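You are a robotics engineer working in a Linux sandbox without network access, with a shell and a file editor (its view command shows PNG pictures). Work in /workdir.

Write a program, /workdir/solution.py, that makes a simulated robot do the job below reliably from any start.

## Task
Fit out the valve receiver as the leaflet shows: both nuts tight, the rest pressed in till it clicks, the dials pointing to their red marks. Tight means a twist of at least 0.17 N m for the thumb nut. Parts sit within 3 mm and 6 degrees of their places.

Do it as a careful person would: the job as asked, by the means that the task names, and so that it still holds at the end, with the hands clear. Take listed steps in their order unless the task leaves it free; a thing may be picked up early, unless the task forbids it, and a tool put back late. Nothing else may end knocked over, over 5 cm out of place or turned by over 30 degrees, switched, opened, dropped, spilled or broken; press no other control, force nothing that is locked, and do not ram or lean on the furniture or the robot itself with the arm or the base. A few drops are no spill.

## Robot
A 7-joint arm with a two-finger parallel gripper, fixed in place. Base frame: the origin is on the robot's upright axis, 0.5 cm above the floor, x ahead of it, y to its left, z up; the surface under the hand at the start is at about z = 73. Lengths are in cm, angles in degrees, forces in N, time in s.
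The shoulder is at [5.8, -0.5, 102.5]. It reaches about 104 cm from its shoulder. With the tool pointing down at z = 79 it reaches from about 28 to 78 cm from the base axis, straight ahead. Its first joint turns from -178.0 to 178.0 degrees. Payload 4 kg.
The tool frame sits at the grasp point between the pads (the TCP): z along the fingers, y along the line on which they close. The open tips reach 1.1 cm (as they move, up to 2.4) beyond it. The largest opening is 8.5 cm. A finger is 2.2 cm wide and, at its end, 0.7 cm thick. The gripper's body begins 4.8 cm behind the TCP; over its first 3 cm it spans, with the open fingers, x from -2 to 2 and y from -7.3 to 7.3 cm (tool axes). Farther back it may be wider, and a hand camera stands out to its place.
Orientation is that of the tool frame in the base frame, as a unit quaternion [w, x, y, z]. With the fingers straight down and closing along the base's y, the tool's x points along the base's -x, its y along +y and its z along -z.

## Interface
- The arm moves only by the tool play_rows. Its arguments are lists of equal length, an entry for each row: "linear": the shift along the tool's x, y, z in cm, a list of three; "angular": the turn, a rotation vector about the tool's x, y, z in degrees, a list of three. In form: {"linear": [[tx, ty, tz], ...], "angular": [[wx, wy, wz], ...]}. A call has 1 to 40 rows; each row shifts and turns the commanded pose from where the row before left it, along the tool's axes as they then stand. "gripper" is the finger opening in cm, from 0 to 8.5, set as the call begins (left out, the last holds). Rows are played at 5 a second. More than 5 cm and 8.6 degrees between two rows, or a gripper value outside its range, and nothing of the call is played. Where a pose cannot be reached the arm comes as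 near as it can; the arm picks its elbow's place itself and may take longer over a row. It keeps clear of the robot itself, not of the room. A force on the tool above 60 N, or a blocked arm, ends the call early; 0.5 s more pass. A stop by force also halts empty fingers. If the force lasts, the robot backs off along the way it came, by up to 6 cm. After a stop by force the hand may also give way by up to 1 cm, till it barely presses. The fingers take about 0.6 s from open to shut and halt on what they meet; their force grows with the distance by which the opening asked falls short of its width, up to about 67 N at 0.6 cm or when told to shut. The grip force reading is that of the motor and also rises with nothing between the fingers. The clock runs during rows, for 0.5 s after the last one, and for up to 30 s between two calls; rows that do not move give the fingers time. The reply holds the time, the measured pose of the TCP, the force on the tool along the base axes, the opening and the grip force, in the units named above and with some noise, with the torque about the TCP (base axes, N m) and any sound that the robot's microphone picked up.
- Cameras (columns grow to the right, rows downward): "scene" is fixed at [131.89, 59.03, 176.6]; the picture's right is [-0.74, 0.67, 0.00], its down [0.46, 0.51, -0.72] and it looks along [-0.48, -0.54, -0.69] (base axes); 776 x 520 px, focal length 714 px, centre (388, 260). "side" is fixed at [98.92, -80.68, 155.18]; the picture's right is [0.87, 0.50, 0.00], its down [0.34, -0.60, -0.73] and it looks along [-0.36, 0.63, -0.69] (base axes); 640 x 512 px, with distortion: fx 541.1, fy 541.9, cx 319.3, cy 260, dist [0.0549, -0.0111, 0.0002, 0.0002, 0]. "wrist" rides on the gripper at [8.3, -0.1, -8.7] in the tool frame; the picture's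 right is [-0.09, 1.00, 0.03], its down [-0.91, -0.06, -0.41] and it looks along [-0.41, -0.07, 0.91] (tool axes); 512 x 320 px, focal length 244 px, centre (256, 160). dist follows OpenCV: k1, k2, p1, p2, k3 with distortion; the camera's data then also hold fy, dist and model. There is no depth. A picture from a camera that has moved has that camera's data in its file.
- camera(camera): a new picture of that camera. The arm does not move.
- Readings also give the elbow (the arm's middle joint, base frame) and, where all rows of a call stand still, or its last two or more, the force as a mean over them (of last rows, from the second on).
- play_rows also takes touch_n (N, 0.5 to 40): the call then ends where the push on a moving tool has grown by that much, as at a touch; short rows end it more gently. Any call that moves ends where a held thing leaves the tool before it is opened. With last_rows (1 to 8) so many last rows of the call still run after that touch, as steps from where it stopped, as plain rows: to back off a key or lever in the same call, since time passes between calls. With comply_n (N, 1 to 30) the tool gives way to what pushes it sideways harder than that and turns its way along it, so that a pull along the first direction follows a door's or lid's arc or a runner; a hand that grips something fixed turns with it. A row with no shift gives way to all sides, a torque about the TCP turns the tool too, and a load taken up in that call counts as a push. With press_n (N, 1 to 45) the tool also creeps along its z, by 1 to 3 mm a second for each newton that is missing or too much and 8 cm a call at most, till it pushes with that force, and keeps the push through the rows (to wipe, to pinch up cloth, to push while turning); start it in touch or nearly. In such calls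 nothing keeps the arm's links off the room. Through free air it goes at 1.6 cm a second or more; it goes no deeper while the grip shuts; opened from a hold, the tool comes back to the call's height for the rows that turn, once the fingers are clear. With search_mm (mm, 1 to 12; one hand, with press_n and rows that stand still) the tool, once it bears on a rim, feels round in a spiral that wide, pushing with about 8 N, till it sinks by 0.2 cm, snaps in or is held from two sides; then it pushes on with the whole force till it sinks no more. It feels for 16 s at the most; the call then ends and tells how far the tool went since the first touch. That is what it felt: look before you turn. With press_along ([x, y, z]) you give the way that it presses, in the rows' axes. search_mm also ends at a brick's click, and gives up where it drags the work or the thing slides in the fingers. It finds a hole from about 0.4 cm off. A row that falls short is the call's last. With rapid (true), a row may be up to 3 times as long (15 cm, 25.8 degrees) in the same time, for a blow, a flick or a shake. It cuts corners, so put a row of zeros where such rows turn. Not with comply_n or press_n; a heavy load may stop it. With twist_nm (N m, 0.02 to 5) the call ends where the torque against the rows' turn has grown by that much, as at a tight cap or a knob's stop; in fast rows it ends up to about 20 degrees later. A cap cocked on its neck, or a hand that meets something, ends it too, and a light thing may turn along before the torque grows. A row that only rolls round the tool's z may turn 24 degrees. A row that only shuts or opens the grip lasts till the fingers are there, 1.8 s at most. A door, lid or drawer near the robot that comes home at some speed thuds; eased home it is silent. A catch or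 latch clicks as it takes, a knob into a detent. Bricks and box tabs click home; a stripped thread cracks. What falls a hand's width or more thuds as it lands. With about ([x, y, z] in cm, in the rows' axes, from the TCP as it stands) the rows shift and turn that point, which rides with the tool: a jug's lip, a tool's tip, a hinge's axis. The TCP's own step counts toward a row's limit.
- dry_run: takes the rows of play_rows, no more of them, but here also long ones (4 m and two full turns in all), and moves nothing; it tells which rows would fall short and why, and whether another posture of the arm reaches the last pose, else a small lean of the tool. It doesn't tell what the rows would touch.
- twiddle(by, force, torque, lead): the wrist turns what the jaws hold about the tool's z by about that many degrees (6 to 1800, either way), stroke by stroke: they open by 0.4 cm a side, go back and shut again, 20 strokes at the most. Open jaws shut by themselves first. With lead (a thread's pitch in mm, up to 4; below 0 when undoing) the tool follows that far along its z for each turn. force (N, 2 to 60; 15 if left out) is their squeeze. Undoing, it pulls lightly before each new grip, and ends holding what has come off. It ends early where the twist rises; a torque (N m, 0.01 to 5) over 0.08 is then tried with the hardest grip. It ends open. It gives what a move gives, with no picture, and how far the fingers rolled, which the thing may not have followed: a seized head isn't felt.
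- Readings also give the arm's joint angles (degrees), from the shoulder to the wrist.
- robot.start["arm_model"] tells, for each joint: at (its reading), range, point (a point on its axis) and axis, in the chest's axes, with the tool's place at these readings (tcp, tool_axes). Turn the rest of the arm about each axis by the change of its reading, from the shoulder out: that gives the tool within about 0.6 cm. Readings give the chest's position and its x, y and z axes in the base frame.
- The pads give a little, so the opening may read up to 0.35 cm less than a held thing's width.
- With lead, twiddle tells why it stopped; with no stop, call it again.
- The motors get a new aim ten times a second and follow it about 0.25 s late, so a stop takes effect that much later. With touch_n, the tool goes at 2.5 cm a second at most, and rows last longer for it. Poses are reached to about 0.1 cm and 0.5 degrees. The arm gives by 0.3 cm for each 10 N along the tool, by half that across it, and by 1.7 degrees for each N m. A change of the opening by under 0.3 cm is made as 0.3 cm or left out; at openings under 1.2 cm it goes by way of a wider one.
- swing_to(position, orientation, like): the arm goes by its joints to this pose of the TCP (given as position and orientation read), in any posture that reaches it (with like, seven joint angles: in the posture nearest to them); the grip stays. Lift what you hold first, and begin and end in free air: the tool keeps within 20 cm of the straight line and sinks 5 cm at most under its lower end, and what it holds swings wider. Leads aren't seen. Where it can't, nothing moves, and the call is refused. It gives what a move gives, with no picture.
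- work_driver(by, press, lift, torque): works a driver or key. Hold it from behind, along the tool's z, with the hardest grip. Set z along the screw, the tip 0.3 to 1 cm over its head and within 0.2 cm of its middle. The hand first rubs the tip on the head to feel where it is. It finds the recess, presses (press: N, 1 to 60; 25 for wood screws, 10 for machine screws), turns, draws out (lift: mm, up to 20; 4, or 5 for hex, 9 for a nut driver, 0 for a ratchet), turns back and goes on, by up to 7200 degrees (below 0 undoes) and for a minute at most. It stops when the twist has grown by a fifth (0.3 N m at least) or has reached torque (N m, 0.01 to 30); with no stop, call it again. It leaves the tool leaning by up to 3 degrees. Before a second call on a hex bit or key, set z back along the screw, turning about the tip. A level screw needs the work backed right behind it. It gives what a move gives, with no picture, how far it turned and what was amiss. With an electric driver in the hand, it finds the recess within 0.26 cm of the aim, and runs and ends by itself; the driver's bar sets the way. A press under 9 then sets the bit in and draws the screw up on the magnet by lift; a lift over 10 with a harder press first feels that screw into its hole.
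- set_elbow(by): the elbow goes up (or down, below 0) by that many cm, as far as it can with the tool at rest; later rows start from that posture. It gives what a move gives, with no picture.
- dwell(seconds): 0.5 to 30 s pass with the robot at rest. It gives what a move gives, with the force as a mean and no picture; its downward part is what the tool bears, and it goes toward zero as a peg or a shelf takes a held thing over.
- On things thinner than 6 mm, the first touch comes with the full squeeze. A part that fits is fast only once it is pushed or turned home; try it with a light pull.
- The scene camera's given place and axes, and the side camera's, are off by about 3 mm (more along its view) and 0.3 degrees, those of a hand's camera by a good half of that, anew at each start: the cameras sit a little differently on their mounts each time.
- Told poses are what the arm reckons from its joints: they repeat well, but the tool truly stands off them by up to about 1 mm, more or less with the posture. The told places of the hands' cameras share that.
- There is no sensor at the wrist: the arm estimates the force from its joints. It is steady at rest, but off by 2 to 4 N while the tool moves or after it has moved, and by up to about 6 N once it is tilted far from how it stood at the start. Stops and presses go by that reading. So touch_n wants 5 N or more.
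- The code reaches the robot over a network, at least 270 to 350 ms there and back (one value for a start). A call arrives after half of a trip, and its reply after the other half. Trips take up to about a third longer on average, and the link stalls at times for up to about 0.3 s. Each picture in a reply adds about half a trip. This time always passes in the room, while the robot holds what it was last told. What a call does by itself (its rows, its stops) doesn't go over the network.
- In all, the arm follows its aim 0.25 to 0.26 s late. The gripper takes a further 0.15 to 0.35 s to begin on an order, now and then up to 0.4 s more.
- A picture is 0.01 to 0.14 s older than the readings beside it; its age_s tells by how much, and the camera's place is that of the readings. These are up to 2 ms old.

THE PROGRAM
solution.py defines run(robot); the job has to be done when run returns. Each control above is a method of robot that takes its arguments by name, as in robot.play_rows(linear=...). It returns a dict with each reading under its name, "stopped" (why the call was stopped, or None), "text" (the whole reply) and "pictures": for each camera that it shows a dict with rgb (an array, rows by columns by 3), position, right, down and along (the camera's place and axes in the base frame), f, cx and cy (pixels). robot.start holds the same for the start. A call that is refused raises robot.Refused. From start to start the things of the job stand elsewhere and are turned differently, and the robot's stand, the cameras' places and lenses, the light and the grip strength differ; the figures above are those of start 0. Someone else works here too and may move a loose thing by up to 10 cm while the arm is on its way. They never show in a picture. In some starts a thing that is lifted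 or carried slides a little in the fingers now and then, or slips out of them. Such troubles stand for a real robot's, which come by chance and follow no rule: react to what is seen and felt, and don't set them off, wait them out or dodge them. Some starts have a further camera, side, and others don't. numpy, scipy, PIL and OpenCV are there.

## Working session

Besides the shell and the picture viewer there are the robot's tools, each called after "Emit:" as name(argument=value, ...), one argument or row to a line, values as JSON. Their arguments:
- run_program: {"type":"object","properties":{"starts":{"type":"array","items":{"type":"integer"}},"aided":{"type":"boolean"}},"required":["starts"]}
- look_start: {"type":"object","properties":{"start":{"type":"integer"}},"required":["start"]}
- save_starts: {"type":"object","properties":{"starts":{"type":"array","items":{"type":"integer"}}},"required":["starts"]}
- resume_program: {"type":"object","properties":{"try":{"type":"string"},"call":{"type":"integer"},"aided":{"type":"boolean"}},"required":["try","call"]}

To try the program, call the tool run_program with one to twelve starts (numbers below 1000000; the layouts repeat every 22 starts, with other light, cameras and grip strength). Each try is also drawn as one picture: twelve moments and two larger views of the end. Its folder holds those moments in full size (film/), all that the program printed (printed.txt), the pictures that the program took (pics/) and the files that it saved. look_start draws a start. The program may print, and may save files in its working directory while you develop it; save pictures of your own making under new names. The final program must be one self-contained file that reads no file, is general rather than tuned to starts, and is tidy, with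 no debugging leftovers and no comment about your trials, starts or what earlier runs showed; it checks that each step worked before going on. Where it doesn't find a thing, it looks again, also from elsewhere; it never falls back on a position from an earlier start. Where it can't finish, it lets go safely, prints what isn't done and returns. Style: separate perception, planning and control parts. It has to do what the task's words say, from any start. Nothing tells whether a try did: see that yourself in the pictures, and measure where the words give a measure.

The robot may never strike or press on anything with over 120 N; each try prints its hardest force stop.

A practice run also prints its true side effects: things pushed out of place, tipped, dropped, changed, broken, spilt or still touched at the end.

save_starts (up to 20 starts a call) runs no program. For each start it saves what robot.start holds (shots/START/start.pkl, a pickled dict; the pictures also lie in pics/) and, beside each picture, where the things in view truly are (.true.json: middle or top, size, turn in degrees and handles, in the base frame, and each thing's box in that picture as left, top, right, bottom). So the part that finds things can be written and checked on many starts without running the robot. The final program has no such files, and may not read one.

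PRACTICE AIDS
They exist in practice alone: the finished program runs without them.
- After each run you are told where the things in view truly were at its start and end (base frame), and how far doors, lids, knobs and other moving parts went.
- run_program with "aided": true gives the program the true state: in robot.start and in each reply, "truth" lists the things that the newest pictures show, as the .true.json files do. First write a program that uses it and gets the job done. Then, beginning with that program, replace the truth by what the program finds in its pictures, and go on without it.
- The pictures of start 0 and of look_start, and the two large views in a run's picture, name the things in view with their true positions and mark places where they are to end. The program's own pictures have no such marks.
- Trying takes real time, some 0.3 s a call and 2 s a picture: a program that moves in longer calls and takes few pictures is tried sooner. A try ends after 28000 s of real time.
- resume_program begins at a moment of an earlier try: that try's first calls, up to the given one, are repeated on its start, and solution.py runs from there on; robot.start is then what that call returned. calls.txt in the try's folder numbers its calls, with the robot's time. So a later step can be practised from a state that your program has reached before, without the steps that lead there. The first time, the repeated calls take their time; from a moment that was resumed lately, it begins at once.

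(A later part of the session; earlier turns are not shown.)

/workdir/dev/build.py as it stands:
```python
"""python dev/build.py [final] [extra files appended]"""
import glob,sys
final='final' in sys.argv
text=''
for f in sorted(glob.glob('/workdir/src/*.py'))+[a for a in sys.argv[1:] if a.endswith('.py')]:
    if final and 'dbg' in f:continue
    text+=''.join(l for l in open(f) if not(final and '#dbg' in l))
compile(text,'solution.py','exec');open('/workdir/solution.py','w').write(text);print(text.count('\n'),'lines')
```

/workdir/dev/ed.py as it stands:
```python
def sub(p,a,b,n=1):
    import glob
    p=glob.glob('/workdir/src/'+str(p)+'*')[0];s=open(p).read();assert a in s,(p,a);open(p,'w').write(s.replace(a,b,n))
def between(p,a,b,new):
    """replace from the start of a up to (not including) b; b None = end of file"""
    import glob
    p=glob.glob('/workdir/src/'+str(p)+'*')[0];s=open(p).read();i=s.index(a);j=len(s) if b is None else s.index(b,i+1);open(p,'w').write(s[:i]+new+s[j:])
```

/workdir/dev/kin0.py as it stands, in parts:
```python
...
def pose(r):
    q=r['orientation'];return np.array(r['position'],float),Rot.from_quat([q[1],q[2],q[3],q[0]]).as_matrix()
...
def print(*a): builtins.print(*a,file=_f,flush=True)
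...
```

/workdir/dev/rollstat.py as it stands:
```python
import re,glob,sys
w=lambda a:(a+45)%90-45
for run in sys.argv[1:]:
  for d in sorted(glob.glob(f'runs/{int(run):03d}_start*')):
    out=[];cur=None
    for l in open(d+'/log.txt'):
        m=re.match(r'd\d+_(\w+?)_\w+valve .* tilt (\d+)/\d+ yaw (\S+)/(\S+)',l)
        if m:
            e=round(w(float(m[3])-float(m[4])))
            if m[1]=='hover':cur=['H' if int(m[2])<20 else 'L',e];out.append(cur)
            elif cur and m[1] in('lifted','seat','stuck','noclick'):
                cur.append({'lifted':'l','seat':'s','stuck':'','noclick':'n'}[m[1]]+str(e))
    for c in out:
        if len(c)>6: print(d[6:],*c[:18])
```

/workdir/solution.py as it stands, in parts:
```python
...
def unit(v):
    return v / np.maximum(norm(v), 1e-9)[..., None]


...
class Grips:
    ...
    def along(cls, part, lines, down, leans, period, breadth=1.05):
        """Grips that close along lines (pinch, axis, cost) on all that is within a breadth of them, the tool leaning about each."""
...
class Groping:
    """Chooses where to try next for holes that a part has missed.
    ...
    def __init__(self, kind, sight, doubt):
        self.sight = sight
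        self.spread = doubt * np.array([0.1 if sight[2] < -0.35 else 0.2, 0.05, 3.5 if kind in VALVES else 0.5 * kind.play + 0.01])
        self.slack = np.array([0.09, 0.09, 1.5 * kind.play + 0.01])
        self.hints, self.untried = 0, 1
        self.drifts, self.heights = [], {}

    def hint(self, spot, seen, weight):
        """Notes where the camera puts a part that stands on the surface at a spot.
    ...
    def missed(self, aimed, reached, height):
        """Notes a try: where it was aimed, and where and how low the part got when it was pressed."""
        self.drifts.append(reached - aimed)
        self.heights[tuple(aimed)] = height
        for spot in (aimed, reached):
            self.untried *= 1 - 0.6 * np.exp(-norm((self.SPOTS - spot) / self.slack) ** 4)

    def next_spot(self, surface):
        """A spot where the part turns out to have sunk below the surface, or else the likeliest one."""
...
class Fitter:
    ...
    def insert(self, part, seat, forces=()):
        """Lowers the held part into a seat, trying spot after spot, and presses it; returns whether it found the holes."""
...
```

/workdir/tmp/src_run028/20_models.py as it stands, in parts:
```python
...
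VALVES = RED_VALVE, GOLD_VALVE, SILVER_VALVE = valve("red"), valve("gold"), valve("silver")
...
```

```bash
cd /workdir && cat src/55_transfers.py
```

```text
# ======================================================================================
# Planning: how to hold a part so that it can be both taken and put in its place
# ======================================================================================

# By how much the fingers may open beyond a part's width, with the room wanted round them and the cost.
CLEARANCES = [(0.45, 0.0, 1.5), (0.9, 0.15, 0.5), (1.8, 0.35, 0.0)]
# How far the finger tips reach past the middle of a pinch, and how far to its side the pads stand.
PAD_PLACES = np.array([(1.3, 0), (0.9, 0), *product((0.6, 0.35, 0.1), (0, -0.4, 0.4, -0.75, 0.75)), (-0.15, 0)])
POOR_GRIP = 0.6    # the cost of a grip above which the pads get little of a part
RELAY_COST = 1.0
HOVER = 3.0
EYE = np.array([[8.3, 0, -8.7]])    # about where the wrist camera sits on the hand


def fits_in_hand(points, shifts, width):
    """For each shift of some points in the tool frame, whether they can come in from ahead without meeting the hand."""
    low, high = hand_blocks(width).swapaxes(0, 1)
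    sideways = np.abs(points[:, 1:2])
    point, block = np.nonzero((sideways > low[:, 1] + 0.1) & (sideways < high[:, 1] + 0.5) & (points[:, 2:] < high[:, 2] + 0.5))
    x, _, z = np.moveaxis(points[point] + shifts[:, None], -1, 0)
    return ~((x > low[block, 0]) & (x < high[block, 0]) & (z < high[block, 2])).any(1)


class Grips:
    """Ways to hold a part: tool poses in its frame, and the pinches' middles in the tool frame."""

    def __init__(self, tools, contacts, widths, waisted, costs, period):
        self.tools, self.contacts, self.widths, self.costs = tools, contacts, widths, costs
        self.waisted = waisted    # whether the part is wider elsewhere than between the pads
        self.twins = [Pose(turn(Z * angle)) for angle in range(0, 360, period or 15)]

    @classmethod
    def along(cls, part, lines, down, leans, period, breadth=1.05):
        """Grips that close along lines (pinch, axis, cost) on all that is within a breadth of them, the tool leaning about each."""
        columns, skin = [], part.shape.skin(0.4)[0]
        depths, sides = PAD_PLACES.T
        for pinch, axis, cost in lines:
            point = pinch.point * part.shape.scale
            offsets = part.shape.cloud - point
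            along = offsets @ axis
            near = along[dot(offsets, offsets) - along ** 2 < breadth ** 2]
            width, middle = round(np.ptp(near) + 0.05, 1), (near.min() + near.max()) / 2
            if width > 8.0:
                continue
            wider = offsets[np.abs(along - middle) > width / 2 + 0.04][::3]
            contacts = np.c_[sides, 0 * sides, tip_reach(width) - depths]
            costs = cost + 0.7 * (1.3 - depths) ** 2 + 4 * np.maximum(0.35 - depths, 0) ** 2 + 0.5 * np.abs(sides)
            for ahead in turn(np.outer(leans, axis)) @ unit(down - axis * (axis @ down)):
                R = np.c_[np.cross(axis, ahead), axis, ahead]
                x, _, z = (wider @ R).T[..., None]
                good = ~((np.abs(x + sides) < 1.1) & (z < depths) & (z > depths - 3.75)).any(0)
                good &= bool(pinch.axes) | (depths + 0.55 * abs(ahead[2]) > 0.3)
                good[good] = fits_in_hand((skin - point - axis * middle) @ R, contacts[good], width)
                columns.append([np.asarray(column)[good] for column in (
                    [R] * len(good), point + axis * middle - contacts @ R.T, contacts, [width] * len(good),
                    [len(wider) > 0] * len(good), costs)])
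        R, t, *others = map(np.concatenate, zip(*columns))
        return cls(Poses(R, t), *others, period)

    @classmethod
    def firm(cls, part, roll):
        """The grips in which a part stays as it is. Those in which it hides its foot from the camera cost more."""
        fan = [level(roll + angle) for angle in range(0, part.kind.period or 15, 15)]
        lines = [(pinch, axis, pinch.cost)
                 for pinch in part.kind.pinches if np.isfinite(pinch.cost) for axis in pinch.axes or fan]
        leans = [0] + [side * a for a in (12, 24, 33, 40, 46, 55, 65, 78, 90, 105, 120, 140, 180) for side in (1, -1)]
        grips = cls.along(part, lines, -Z, leans, part.kind.period)
        eyes = grips.tools(EYE)[:, 0]
        if part.kind in VALVES:
            grips.costs += 0.6 * np.clip((55 - angle_between(eyes, Z)) / 20, 0, 1)
        if part.kind is HORN:
            grips.costs += 1.5 * part.shape.hides(np.tile(-1.2 * X, (len(eyes), 1)), eyes) * (eyes[:, 2] > 4)
        return grips

    @classmethod
    def makeshift(cls, part, loose):
        """Grips from any side, for getting a part out of an awkward place; it may turn in them, most in loose ones."""
        lines, tilts = [], range(-35, 36, 7) if loose else range(-28, 29, 14)
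        for pinch, angle, tilt in product(part.kind.pinches, range(0, 360, 15), tilts):
            axis = unit(level(angle) + Z * np.tan(np.radians(tilt))) @ part.pose.R
            skew = np.arccos(min(np.abs(np.array(pinch.axes) @ axis).max() if pinch.axes else norm(axis[:2]), 1))
            if skew < 0.3 or part.kind is not HORN:
                lines.append((pinch, axis, 1 + 1.5 * skew + min(pinch.cost, 1.5)))
        lines += [(replace(pinch, point=pinch.point + 0.4 * part.pose.R[2]), axis, cost + 2) for pinch, axis, cost in lines if loose]
        return cls.along(part, lines, -part.pose.R[2], (0, -14, 14, -28, 28, -42, 42, -52, 52, -62, 62), 360, 1.7 if loose else 1.05)

    @classmethod
    def atop(cls, part):
        """The ways of setting the tips of the shut fingers on a part's top."""
        spins, leans = np.array(list(product(range(0, 360, 15), range(-48, 49, 12)))).T
        R, nothing = turn(np.outer(spins, Z)) @ turn(np.outer(180 + leans, Y)), np.zeros(len(leans))
        contacts = np.outer(-np.sign(leans), X) + Z * tip_reach(0)
        return cls(Poses(R, Z * part.shape.bounds[1] - dot(R, contacts[:, None])), contacts, nothing, nothing > 0, nothing, 360)

    @classmethod
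    def present(cls, part, hold):
        """The one grip in which a part is being held."""
        return cls(Poses.of([hold.pose.inverse]), hold.contact[None], np.array([round(hold.width, 1)]),
                   np.ptp(hold.pose(part.shape.vertices), axis=0)[1:2] > hold.width + 0.4, np.zeros(1), part.kind.period)


def backed(tool, distance):
    return tool.shifted(-distance * tool.axis)


def way_out(tool):
    """The way up that slides the pads along themselves."""
    return unit(Z - tool.R[:, 1] * tool.R[2, 1])


def roll_of(part, hold):
    """The heading, in a part's own frame, of the line across it that is to be level while it lies."""
    if hold:
        return heading(hold.pose.R[1])
    return heading(np.cross(part.pose.R[2], Z)) if abs(part.pose.axis[2]) < 0.9 else 0


@dataclass
class Stance:
    """Where the hand takes or leaves a part, and how far it may open there."""
    cost: float
    part: Pose = None
    hold: Hold = None
    wrist_way: int = 0
    opening: float = 0.0
    back: float = 0.0     # how far the hand has to draw back along its fingers before it can rise
    direct: bool = True

    def __bool__(self):
        return bool(np.isfinite(self.cost))

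    @property
    def tool(self):
        return self.part @ self.hold.pose.inverse


class Site:
    """A place of a part, and what each of the wanted grips costs there. Care weighs a leaning tool and a blocked view."""

    def __init__(self, room, part, pose, grips, care, wanted=True):
        self.room, self.pose, self.grips = room, pose, grips
        self.tools = Poses.of([pose @ twin @ grips.tools for twin in grips.twins])
        self.widths = np.tile(grips.widths, len(grips.twins))
        self.around = room.close_up(pose(part.shape.middle))
        self.itself = Relief(lambda grid: 0 * grid[..., 2], pose(part.shape.cloud), pose(part.shape.middle), 9, 0.1)
        leans, tilts = angle_between(self.tools.axis, -Z), self.tools.R[:, 2, 1]
        possible = np.resize(wanted, len(leans)) & (leans < 92) & (np.abs(tilts) < 0.6)
        self.all_costs = np.where(possible, care * (leans / 45) ** 2 + 6 * tilts ** 2, np.inf)
        sight_lines = pose.t + unit(self.tools(EYE) - pose.t) * np.arange(2.5, 11, 0.7)[:, None]
        self.all_costs += min(care, 1) ** 2 * (self.around.gaps(sight_lines, 0.0) < 0)
        for tool in part.tried:
            self.all_costs += 2 * np.exp(-3 * ((self.tools.R - tool.R) ** 2).sum((1, 2)) - norm(self.tools.t - tool.t) / 2)
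        self.ways, (self.openings, self.backs) = np.zeros(len(leans), int), np.zeros((2, len(leans)))
        for more_costs in (self.posture_costs, self.pad_costs, self.body_costs, self.approach_costs):
            chosen = np.flatnonzero(np.isfinite(self.all_costs))
            for width in set(self.widths[chosen]):
                group = chosen[self.widths[chosen] == width]
                for batch in np.array_split(group, len(group) // 500 + 1):
                    self.all_costs[batch] += more_costs(batch, width)
        self.costs = self.all_costs.reshape(len(grips.twins), -1).min(0)

    def posture_costs(self, batch, _):
        arm, tools = self.room.arm, self.tools[batch]
        low, high, aloft = map(arm.postures, (tools, tools.shifted(Z * HOVER), arm.raised(tools, 12)))
        costs = np.where(np.abs(high - low).max(-1) < 40, np.maximum(strain(low), strain(high)), np.inf)
        costs += 2.5 * (np.isinf(strain(aloft)) | (np.abs(aloft - high).max(-1) > 70))
        self.ways[batch] = costs.argmin(0)
        return np.where(self.room.arm_gaps(low[0]) > 0.5, costs.min(0), np.inf)

    def pad_costs(self, batch, width):
        tools, costs = self.tools[batch], np.full(len(batch), np.inf)
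        gaps = self.around.gaps(tools(hand_points(width)[0]), 0.0)
        fitting = np.flatnonzero(gaps > 0.08)
        for extra, margin, cost in CLEARANCES:
            opening = min(round(width + extra, 2), 8.5)
            fitting = fitting[self.around.gaps(tools[fitting](hand_points(opening)[0]), margin) > 0.08]
            costs[fitting], self.openings[batch[fitting]] = cost, opening
        return costs + 2 * np.maximum(0.3 - gaps, 0)

    def body_costs(self, batch, width):
        points = self.tools[batch](hand_points(min(round(width + 0.9, 1), 8.5))[1])
        cramped = self.room.relief.gaps(points, 1.0) < 0.7
        self.openings[batch[cramped]] = np.minimum(self.openings[batch[cramped]], width + 0.9)
        return np.where(self.room.relief.gaps(points, 0.4) > 0.2, 0.8 * cramped, np.inf)

    def approach_costs(self, batch, width):
        """Where the part overhangs the hand, that has to come in along its fingers."""
        costs, (pads, body) = np.full(len(batch), np.inf), hand_points(min(round(width + 0.9, 1), 8.5))
        for back in (0, 1.5, 3, 5):
            left = np.flatnonzero(np.isinf(costs))
            tools, waisted = backed(self.tools[batch[left]], back), self.grips.waisted[batch[left] % len(self.grips.costs)]
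            clear = (self.itself.gaps(tools(body), 0.1) > 0.2) & ~(waisted & (self.itself.gaps(tools(pads), 0.2) < 0))
            if back:
                clear &= (self.around.gaps(tools(pads), 0.0) > 0.08) & (self.room.relief.gaps(tools(body), 0.4) > 0.2)
                self.openings[batch[left]] = np.minimum(self.openings[batch[left]], width + 0.9)
            costs[left[clear]], self.backs[batch[left]] = 0.5 * np.sqrt(back), back
        return costs

    def stance(self, index, cost):
        grips = self.grips
        twin, grip = divmod(index, len(grips.costs))
        hold = Hold(grips.tools[grip].inverse, grips.contacts[grip], grips.widths[grip], grips.costs[grip])
        return Stance(cost, self.pose @ grips.twins[twin], hold, self.ways[index], self.openings[index], self.backs[index])

    def best(self, other_costs=0.0):
        """The stance for the grip that costs least, together with what it costs elsewhere."""
        costs = self.grips.costs + self.costs + other_costs
        grip = costs.argmin()
        return self.stance(self.all_costs[grip::len(costs)].argmin() * len(costs) + grip, costs[grip])


class Planner:
    """Plans the way of one part to its seat: straight there, or by a place where it is laid down and taken anew."""

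    def __init__(self, arm, bench, part, hold=None):
        self.bench, self.part, self.seat = bench, part, bench.seat(part)
        self.room = Room(arm, bench, part)
        self.hold, self.roll = hold, roll_of(part, hold)
        self.firm = Grips.firm(part, self.roll)
        self.lying = turn(part.kind.rests[0]) @ turn(Z * -self.roll * part.kind.is_round)
        self.care = 4 if part.kind is NUT else 1
        self.goal = self.site(self.seat, self.firm, self.care)

    def site(self, pose, grips, care=0.5, wanted=True):
        return Site(self.room, self.part, pose, grips, care, wanted)

    def free_spots(self, count):
        """Level places in easy reach with much room round them; for a part that can roll, on the board if possible."""
        bench, shoulder = self.bench, self.room.arm.shoulder
        grid = bench.board(level_grid((0, -6, 0), (42, 18), 1.0)).reshape(-1, 3)
        grid[:, 2] = bench.ground(grid)
        size = self.part.shape.radius + 1
        rings = grid[:, None] + circle(size, 12)
        even = (np.ptp(bench.ground(rings), axis=1) < 0.1) & bench.on_table(grid[:, None] + circle(size + 6, 12)).all(1)
        scores = sum(self.room.relief.gaps(grid[:, None], size + margin) > -height
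                     for margin, height in ((0, 0.1), (1.5, 0.1), (3, 1), (5, 2), (8, 4), (12, 8)))
        scores = np.where(even & (self.room.relief.gaps(grid[:, None], size - 0.5) > -0.1), scores, -np.inf)
        scores += 3 * self.part.kind.is_round * (grid[:, 2] > bench.table) - np.abs(norm((grid - shoulder)[:, :2]) - 52) / 5
        return strongest([find for find in zip(scores, grid) if np.isfinite(find[0])], 8, count)

    def rated(self, poses, onward):
        """Poses, each with the cost of taking the part there and going on, which each firm grip does at its own cost."""
        wanted = self.firm.costs + onward < min(self.firm.costs + onward) + 6
        costs = [self.site(pose, self.firm, wanted=wanted).best(onward).cost for pose in poses]
        return sorted(zip(costs, poses), key=first)

    @cached_property
    def relays(self):
        """Rated poses in which the part may be laid down on its way."""
        poses = self.laid_out(np.eye(3) if self.part.kind in (TRANSFORMER, NUT, DIAL) else self.lying)
        by_holders = [self.site(pose, self.firm).costs + cost + RELAY_COST for cost, pose in self.holders]
        return self.rated(poses, np.min([self.goal.costs, *by_holders], 0))

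    @cached_property
    def holders(self):
        """Rated poses in those of the board's holders in which there is room for the part."""
        body = self.part.shape.cloud[self.part.shape.cloud[:, 2] > 0.3]
        return self.rated([pose for pose in self.bench.holders(self.part.kind)
                           if self.room.close_up(pose.t).gaps(pose(body), 0.1) > -0.35], self.goal.costs + 1.5)

    def detours(self):
        """Worse poses to leave the part in: tipped, so that it drops into a relay's pose, or halfway turned over."""
        tips = turn([0 * Z] + [level(side) * tip for tip in (25, 45) for side in range(0, 360, 45)])
        detours = [(cost + 6 * (1 - R[2, 2]), self.grounded(R @ pose.R, pose(self.part.shape.middle)).shifted(Z * 0.7))
                   for cost, pose in self.relays[:8] for R in tips]
        return detours + [(8, pose.shifted(Z * 0.3)) for pose in self.laid_out(self.lying) if self.part.pose.axis[2] < -0.8]

    def grounded(self, R, spot):
        """The pose with these axes in which the part touches the ground at a spot."""
        pose = Pose(R, spot) @ Pose(t=-self.part.shape.middle)
        return pose.shifted(Z * (self.bench.ground(spot) - pose(self.part.shape.vertices)[:, 2].min()))

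    def laid_out(self, rest):
        """Poses at free places in which the part is turned as in this rest, with any heading."""
        return [self.grounded(R @ rest, spot) for spot in self.free_spots(4) for R in turn(np.outer(range(0, 360, 30), Z))]

    def by_relay(self, relays, grips, costs_so_far, to_beat):
        """The best site for laying the part down and the cost of going on from there, if it beats a cost."""
        best = None
        for onward, pose in sorted(relays, key=first):
            if onward + (grips.costs + costs_so_far).min() / 2 + 0.3 >= to_beat:
                break
            site = self.site(pose, grips, wanted=np.isfinite(costs_so_far))
            cost = onward + site.best(costs_so_far).cost / 2
            if cost < to_beat:
                best, to_beat = site, cost
        return best, to_beat

    def taking(self, aside=False):
        """The stance for taking the part, to its seat or only aside."""
        def better(source, relays):
            relay, cost = self.by_relay(relays, source.grips, source.costs, best.cost - RELAY_COST)
            log('   relay %.1f' % cost, relay and relay.pose.t, relay and relay.pose.R[2], source is firm)  #dbg
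            return replace(source.best(relay.costs), cost=cost + RELAY_COST, direct=False) if relay else best

        firm = self.site(self.part.pose, self.firm)
        best = Stance(np.inf) if aside else firm.best(self.goal.costs)
        if best.cost > 4:
            best = better(firm, self.relays + ([] if aside else self.holders))
        if best.cost < 5.5:
            return best
        makeshift = self.site(self.part.pose, Grips.makeshift(self.part, loose=False))
        if not (firm.best() or makeshift.best()):
            makeshift = self.site(self.part.pose, Grips.makeshift(self.part, loose=True))
        best = better(makeshift, self.relays)
        if not best and (anyhow := firm.best() or makeshift.best()):
            detours = self.detours()
            best = better(firm, detours) or better(makeshift, detours) or replace(anyhow, direct=False)
        return best

    def seating(self, taken):
        """The stance for putting the part into its seat as it is held, unless it had better be taken anew."""
        def best(hold):
            return self.site(self.seat, Grips.present(self.part, hold), self.care).best(self.hold.cost)

        stance, change = best(self.hold), self.hold.pose @ taken.hold.pose.inverse
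        if not taken.direct:
            return stance if stance.cost < 4 else Stance(np.inf)
        as_planned = norm(change(self.hold.contact) - self.hold.contact) < 0.4 and norm(turn_vector(change.R)) < 6
        return best(taken.hold) if as_planned and not stance else stance

    def laying_down(self, anyhow):
        """The stance for laying the held part down: well for taking it again, or just as it hangs."""
        def best(relays, drops, holders=()):
            for drop in drops:
                raised = [*holders, *((cost, pose.shifted(Z * drop)) for cost, pose in relays)]
                if site := self.by_relay(raised, Grips.present(self.part, self.hold), np.zeros(1), np.inf)[0]:
                    return site.best()
            return Stance(np.inf)

        if anyhow:
            return best([(0, pose) for pose in self.laid_out(self.part.pose.R)], (0, 0.3, 0.8, 2))
        return best(self.relays, (0, 0.3), self.holders if np.isfinite(self.hold.cost) else ()) or best(self.detours(), (0, 0.3))

    def raking(self):
        """How the shut fingers can push the part to a better place: their pose, the wrist way and the shift; or None."""
        def awkwardness(shift):
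            end = part.middle + shift
            return (min(self.site(part.pose.shifted(shift), self.firm).best().cost, 8) - norm(shift) / 10
                    + max(norm((end - room.arm.shoulder)[:2]) - 65, 0) / 2
                    + sum(room.relief.gaps(end[None], margin) < -10 for margin in np.arange(4, 11, 0.5)))

        part, room, options = self.part, self.room, []
        body, as_it_lies = part.pose(part.shape.skin(0.3)[0]), awkwardness(0 * Z)
        scene = Relief(room.ground, np.vstack([room.points, part.pose(part.shape.cloud)]), part.middle, 16, 0.1)
        for way, length in product(map(level, range(0, 360, 20)), (1.5, 3, 6, 9)):
            path = body + way * np.arange(0.5, length + 0.1, 0.5)[:, None, None]
            if room.close_up(part.middle).gaps(path, 0.0).min() > -0.4 and self.bench.on_table(part.middle + way * (length + 6)):
                options.append((awkwardness(way * length), way * length))
        shifts = [shift for cost, shift in sorted(options, key=first) if cost < as_it_lies]
        return next(filter(None, (self.push(body, scene, shift) for shift in shifts)), None)

    def push(self, body, scene, shift):
        """The pose and wrist way from which the shut fingers can give the part a shift, and their own shift; or None."""
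        room, middle, way, (pads, rest) = self.room, self.part.middle, unit(shift), hand_points(0)
        R = np.array([turn(level(side) * lean) @ turn(Z * roll) @ turn(Y * 180) for lean in (0, 20, 35, 50, 62, 72)
                      for side in range(0, 360 if lean else 1, 20) for roll in range(0, 360, 30)])
        tips, height = Poses(R, np.zeros((len(R), 3)))(pads), np.ptp(body[:, 2])
        low = tips[..., 2] - tips[..., 2].min(1, keepdims=True) < height
        noses = (tips * low[..., None]).sum(1) / low.sum(1, keepdims=True)
        behind = np.where(low, (tips - noses[:, None]) @ way, 0).max(1) + ((middle - body) @ way).max() + 0.5
        places = middle - noses - np.outer(behind, way)
        places[:, 2] = body[:, 2].min() - tips[..., 2].min(1)
        lifts = np.maximum(0.25 - scene.gaps(tips + places[:, None], 0.1), 0.25)
        start, halfway, end = (Poses(R, places + np.outer(lifts, Z) + (shift + way / 2) * share) for share in (0, 0.5, 1))
        before, after = room.arm.postures(start), room.arm.postures(end)
        clear = (lifts < 0.6 * height) & (room.arm_gaps(before[0]) > 0.5) & (np.abs(after - before).max(-1) < 60)
        for tools in (start, halfway, end):
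            clear &= (room.close_up(middle).gaps(tools(pads), 0.0) > 0.1) & (room.relief.gaps(tools(rest), 0.4) > 0.3)
        costs = np.where(clear, np.maximum(strain(before), strain(after)) + 2 * lifts + R[:, 2, 2], np.inf)
        wrist_way, index = np.unravel_index(costs.argmin(), costs.shape)
        return (start[index], wrist_way, shift + way / 2) if np.isfinite(costs.min()) else None

    def pushing(self):
        """The stance for pressing on the part in its seat with shut fingers."""
        return replace(self.site(self.seat, Grips.atop(self.part), 2).best(), opening=0)

    def stroke(self):
        """The stance at which the longest easy stroke for turning a seated nut begins, and its angle."""
        site, twins = self.goal, len(self.firm.twins)
        costs = site.all_costs.reshape(twins, -1)
        joints = self.room.arm.postures(site.tools)[site.ways, np.arange(len(site.ways))].reshape(twins, -1, 7)
        smooth = np.abs(joints - np.roll(joints, 1, 0)).max(-1) < 35
        best, worst = (np.inf, 0, 0), costs
        for steps in range(1, 12):
            worst = np.where(np.roll(smooth, steps - 1, 0), np.maximum(worst, np.roll(costs, steps, 0)), np.inf)
            total = worst / 3 + self.firm.costs + 5 * np.abs(self.firm.contacts[:, 0]) + 14 / steps
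            best = min(best, (total.min(), total.argmin(), steps))
        cost, index, steps = best
        return site.stance(index, cost), 15 * steps
```

```bash
cd /workdir && grep -n "play" src/20_models.py && python - <<'E'
import sys; sys.path.insert(0,'dev')
from ed import *
sub('55','''        """Grips that close along lines (pinch, axis, cost) on all that is within a breadth of them, the tool leaning about each."""''','''        """Grips that close along lines (pinch, axis, cost) on all within a breadth of them, the tool leaning about each."""''')
sub('55','''        lines += [(replace(pinch, point=pinch.point + 0.4 * part.pose.R[2]), axis, cost + 2) for pinch, axis, cost in lines if loose]
        return cls.along(part, lines, -part.pose.R[2], (0, -14, 14, -28, 28, -42, 42, -52, 52, -62, 62), 360, 1.7 if loose else 1.05)
''','''        up, leans = part.pose.R[2], (0, -14, 14, -28, 28, -42, 42, -52, 52, -62, 62)
        lines += [(replace(pinch, point=pinch.point + 0.4 * up), axis, cost + 2) for pinch, axis, cost in lines if loose]
        return cls.along(part, lines, -up, leans, 360, 1.7 if loose else 1.05)
''')
E
python dev/build.py final && cat > tmp/grp.py <<'E'
import sys; sys.path.insert(0,'/workdir')
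from solution import *
np.set_printoptions(precision=2,suppress=True,linewidth=200)
def seq(spread,slack,fac=0.6):
    rng=np.random.default_rng(0)
    g=Groping(VALVES[0],unit(np.array([1,0,-1.])),1)
    g.spread[2]=spread; g.slack[2]=slack
    spot=np.zeros(3); out=[]
    for k in range(12):
        out.append(spot.copy())
        if not k: g.hint(spot,0*Z,1)
        reached=np.r_[spot[:2],0]
        g.hint(reached,reached+rng.normal(0,.03,3),.5)
        g.missed(spot,spot,0.)
        spot=g.next_spot(0)
    print(spread,slack);print(np.array(out).T)
print(VALVES[0].play)
for a,b in((3.5,1.5*VALVES[0].play),(6,1.5*VALVES[0].play),(7,3.5),(9,4)):seq(a,b)
E
python tmp/grp.py; python dev/rollstat.py 028 024 2>&1 | tail -70
```

```text
180:    play: float = 2.0     # by how much it may be turned and still go in; 0 where its turn does not matter
190:                [Pinch(Z * 4.9), Pinch(Z * 1.2, None, 1.0), Pinch(Z * -0.4, None, np.inf)], play=3)
2724 lines
28_start101 H 0 l0 s0 s0 10 10 10 10 11 10 11 11 11 10 10 10 s11
28_start101 L -11 l-14 s-8 s-8 -8 -8 -8 -8 -8 -7 -8 -8 -8 -8 -8 -8 s-8
28_start102 L 24 l24 s-4 s-4 -4 -4 -4 -4 -4 -4 -4 -4 -4 -4 -4 -5 s-4
28_start108 L -28 l-26 s0 s0 1 0
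28_start91 L 9 l9 s-6 s-6 -6 -7 -6 -7 -7
28_start92 L -24 l-25 s0 s-1 0 -1
28_start97 L 0 l-2 s-12 s-13 -13 -12 -12 -12 -12 -12 -12 -12 -12 -12 -12 -11
24_start72 L 0 l0 s0 s0 0 0
24_start72 L 11 l11 s1 s1 1 0
24_start81 L 21 l28 s5 s5 5 6 5 5
24_start82 H -5 l-5 s-5 s-5 -5 -5 -5 -6 -6 -7 -7 -7 -9 -9 -10 -10 s-10
24_start82 L 0 l-1 s1 s1 1 1 1
24_start86 L -14 l-14 s1 s1 1 1Traceback (most recent call last):
  File "/workdir/tmp/grp.py", line 2, in <module>
    from solution import *
  File "/workdir/solution.py", line 11, in <module>
    from scipy.ndimage import gaussian_filter
    from ._support_alternative_backends import *
    from scipy._lib._array_api import (
        is_cupy, is_jax, scipy_namespace_for, SCIPY_ARRAY_API
    )
    from scipy._lib.array_api_compat import (
    ...<11 lines>...
    )
    from numpy import *  # noqa: F403  # pyright: ignore[reportWildcardImportFromLibrary]
    ^^^^^^^^^^^^^^^^^^^
  File "<frozen importlib._bootstrap>", line 1418, in _handle_fromlist
  File "<frozen importlib._bootstrap>", line 1420, in _handle_fromlist
    import numpy.testing as testing
    from ._private import extbuild
    import pathlib
    from ._local import *
    import grp
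  File "/workdir/tmp/grp.py", line 17, in <module>
    print(VALVES[0].play)
          ^^^^^^
NameError: name 'VALVES' is not defined
```

```bash
cd /workdir && mv tmp/grp.py tmp/gropeseq.py && rm -rf tmp/__pycache__ && python tmp/gropeseq.py
```

```text
3
3.5 4.5
[[ 0.   -0.1   0.1   0.    0.    0.2   0.03  0.   -0.18  0.12  0.12 -0.1 ]
 [ 0.    0.    0.    0.    0.    0.    0.1  -0.1   0.    0.    0.    0.03]
 [ 0.    0.    0.   -5.    5.    0.    0.    0.    0.   -5.    5.   -5.  ]]
6 4.5
[[  0.    -0.03  -0.03  -0.12   0.1    0.1    0.1    0.     0.    -0.12   0.2    0.  ]
 [  0.     0.     0.     0.     0.     0.     0.     0.     0.     0.     0.     0.1 ]
 [  0.    -5.     5.     0.     0.    -6.     6.   -11.    11.    -6.     0.     0.  ]]
7 3.5
[[  0.     0.    -0.03  -0.1    0.1    0.12   0.05   0.03  -0.12  -0.1   -0.05   0.03]
 [  0.     0.     0.     0.     0.     0.     0.     0.     0.     0.     0.     0.08]
 [  0.    -5.     5.    -1.     2.    -3.     8.   -10.     4.    -7.    11.    -1.  ]]
9 4
[[  0.     0.     0.    -0.1    0.1    0.     0.03   0.12   0.12  -0.1   -0.1    0.  ]
 [  0.     0.     0.     0.     0.     0.     0.     0.     0.     0.     0.     0.08]
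 [  0.    -6.     6.     0.     0.   -12.    12.    -6.     6.     7.    -6.     2.  ]]
```

```bash
cd /workdir && python - <<'E'
import sys; sys.path.insert(0,'dev')
from ed import *
sub('58','''        self.sight = sight
        self.spread = doubt * np.array([0.1 if sight[2] < -0.35 else 0.2, 0.05, 3.5 if kind in VALVES else 0.5 * kind.play + 0.01])
''','''        self.sight, twist = sight, 5.5 if kind in VALVES else 0.5 * kind.play + 0.01
        self.spread = doubt * np.array([0.1 if sight[2] < -0.35 else 0.2, 0.05, twist])
''')
E
python dev/build.py final && python dev/lint.py && grep -n -i -E "dbg|log\(|report\(|truth|open\(|pickle|start [0-9]|trial|imwrite|print" solution.py; head -30 solution.py; rm -rf tmp/src_run029; cp -r src tmp/src_run029; cp solution.py tmp/solution_029.py
```

```text
2724 lines
odd attrs {'equations', 'query', 'swing_to', 'Refused', 'play_rows'}
long lines []
2720:        print(f"Nothing is fitted: {trouble}.")
2724:            print(f"The {part.kind.name} is not done: {part.trouble}.")
"""Fits out the valve receiver. Lengths are in cm, angles in degrees, forces in N."""
from contextlib import suppress
from copy import copy
from dataclasses import dataclass, field, replace
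from functools import cache, cached_property
from itertools import product
from operator import itemgetter

import cv2
import numpy as np
from scipy.ndimage import gaussian_filter
from scipy.spatial import ConvexHull, cKDTree
from scipy.spatial.transform import Rotation

cv2.setNumThreads(1)

# ======================================================================================
# Geometry
# ======================================================================================

X, Y, Z = np.eye(3)
first = itemgetter(0)


def norm(v):
    return np.linalg.norm(v, axis=-1)


def unit(v):
    return v / np.maximum(norm(v), 1e-9)[..., None]
```

```bash
cd /workdir && ls; ls -d tries/* 2>/dev/null | tail -3; ls -d */0* 2>/dev/null | tail -3; grep -l CRASH */0{18,21,23,24,27,28}*/log.txt; df -h . | tail -1
```

```text
dev
pics
runs
shots
solution.py
src
start0
tmp
runs/028_start95
runs/028_start97
shots/0
/dev/vda        252G  9.0G   73G  12% /
```

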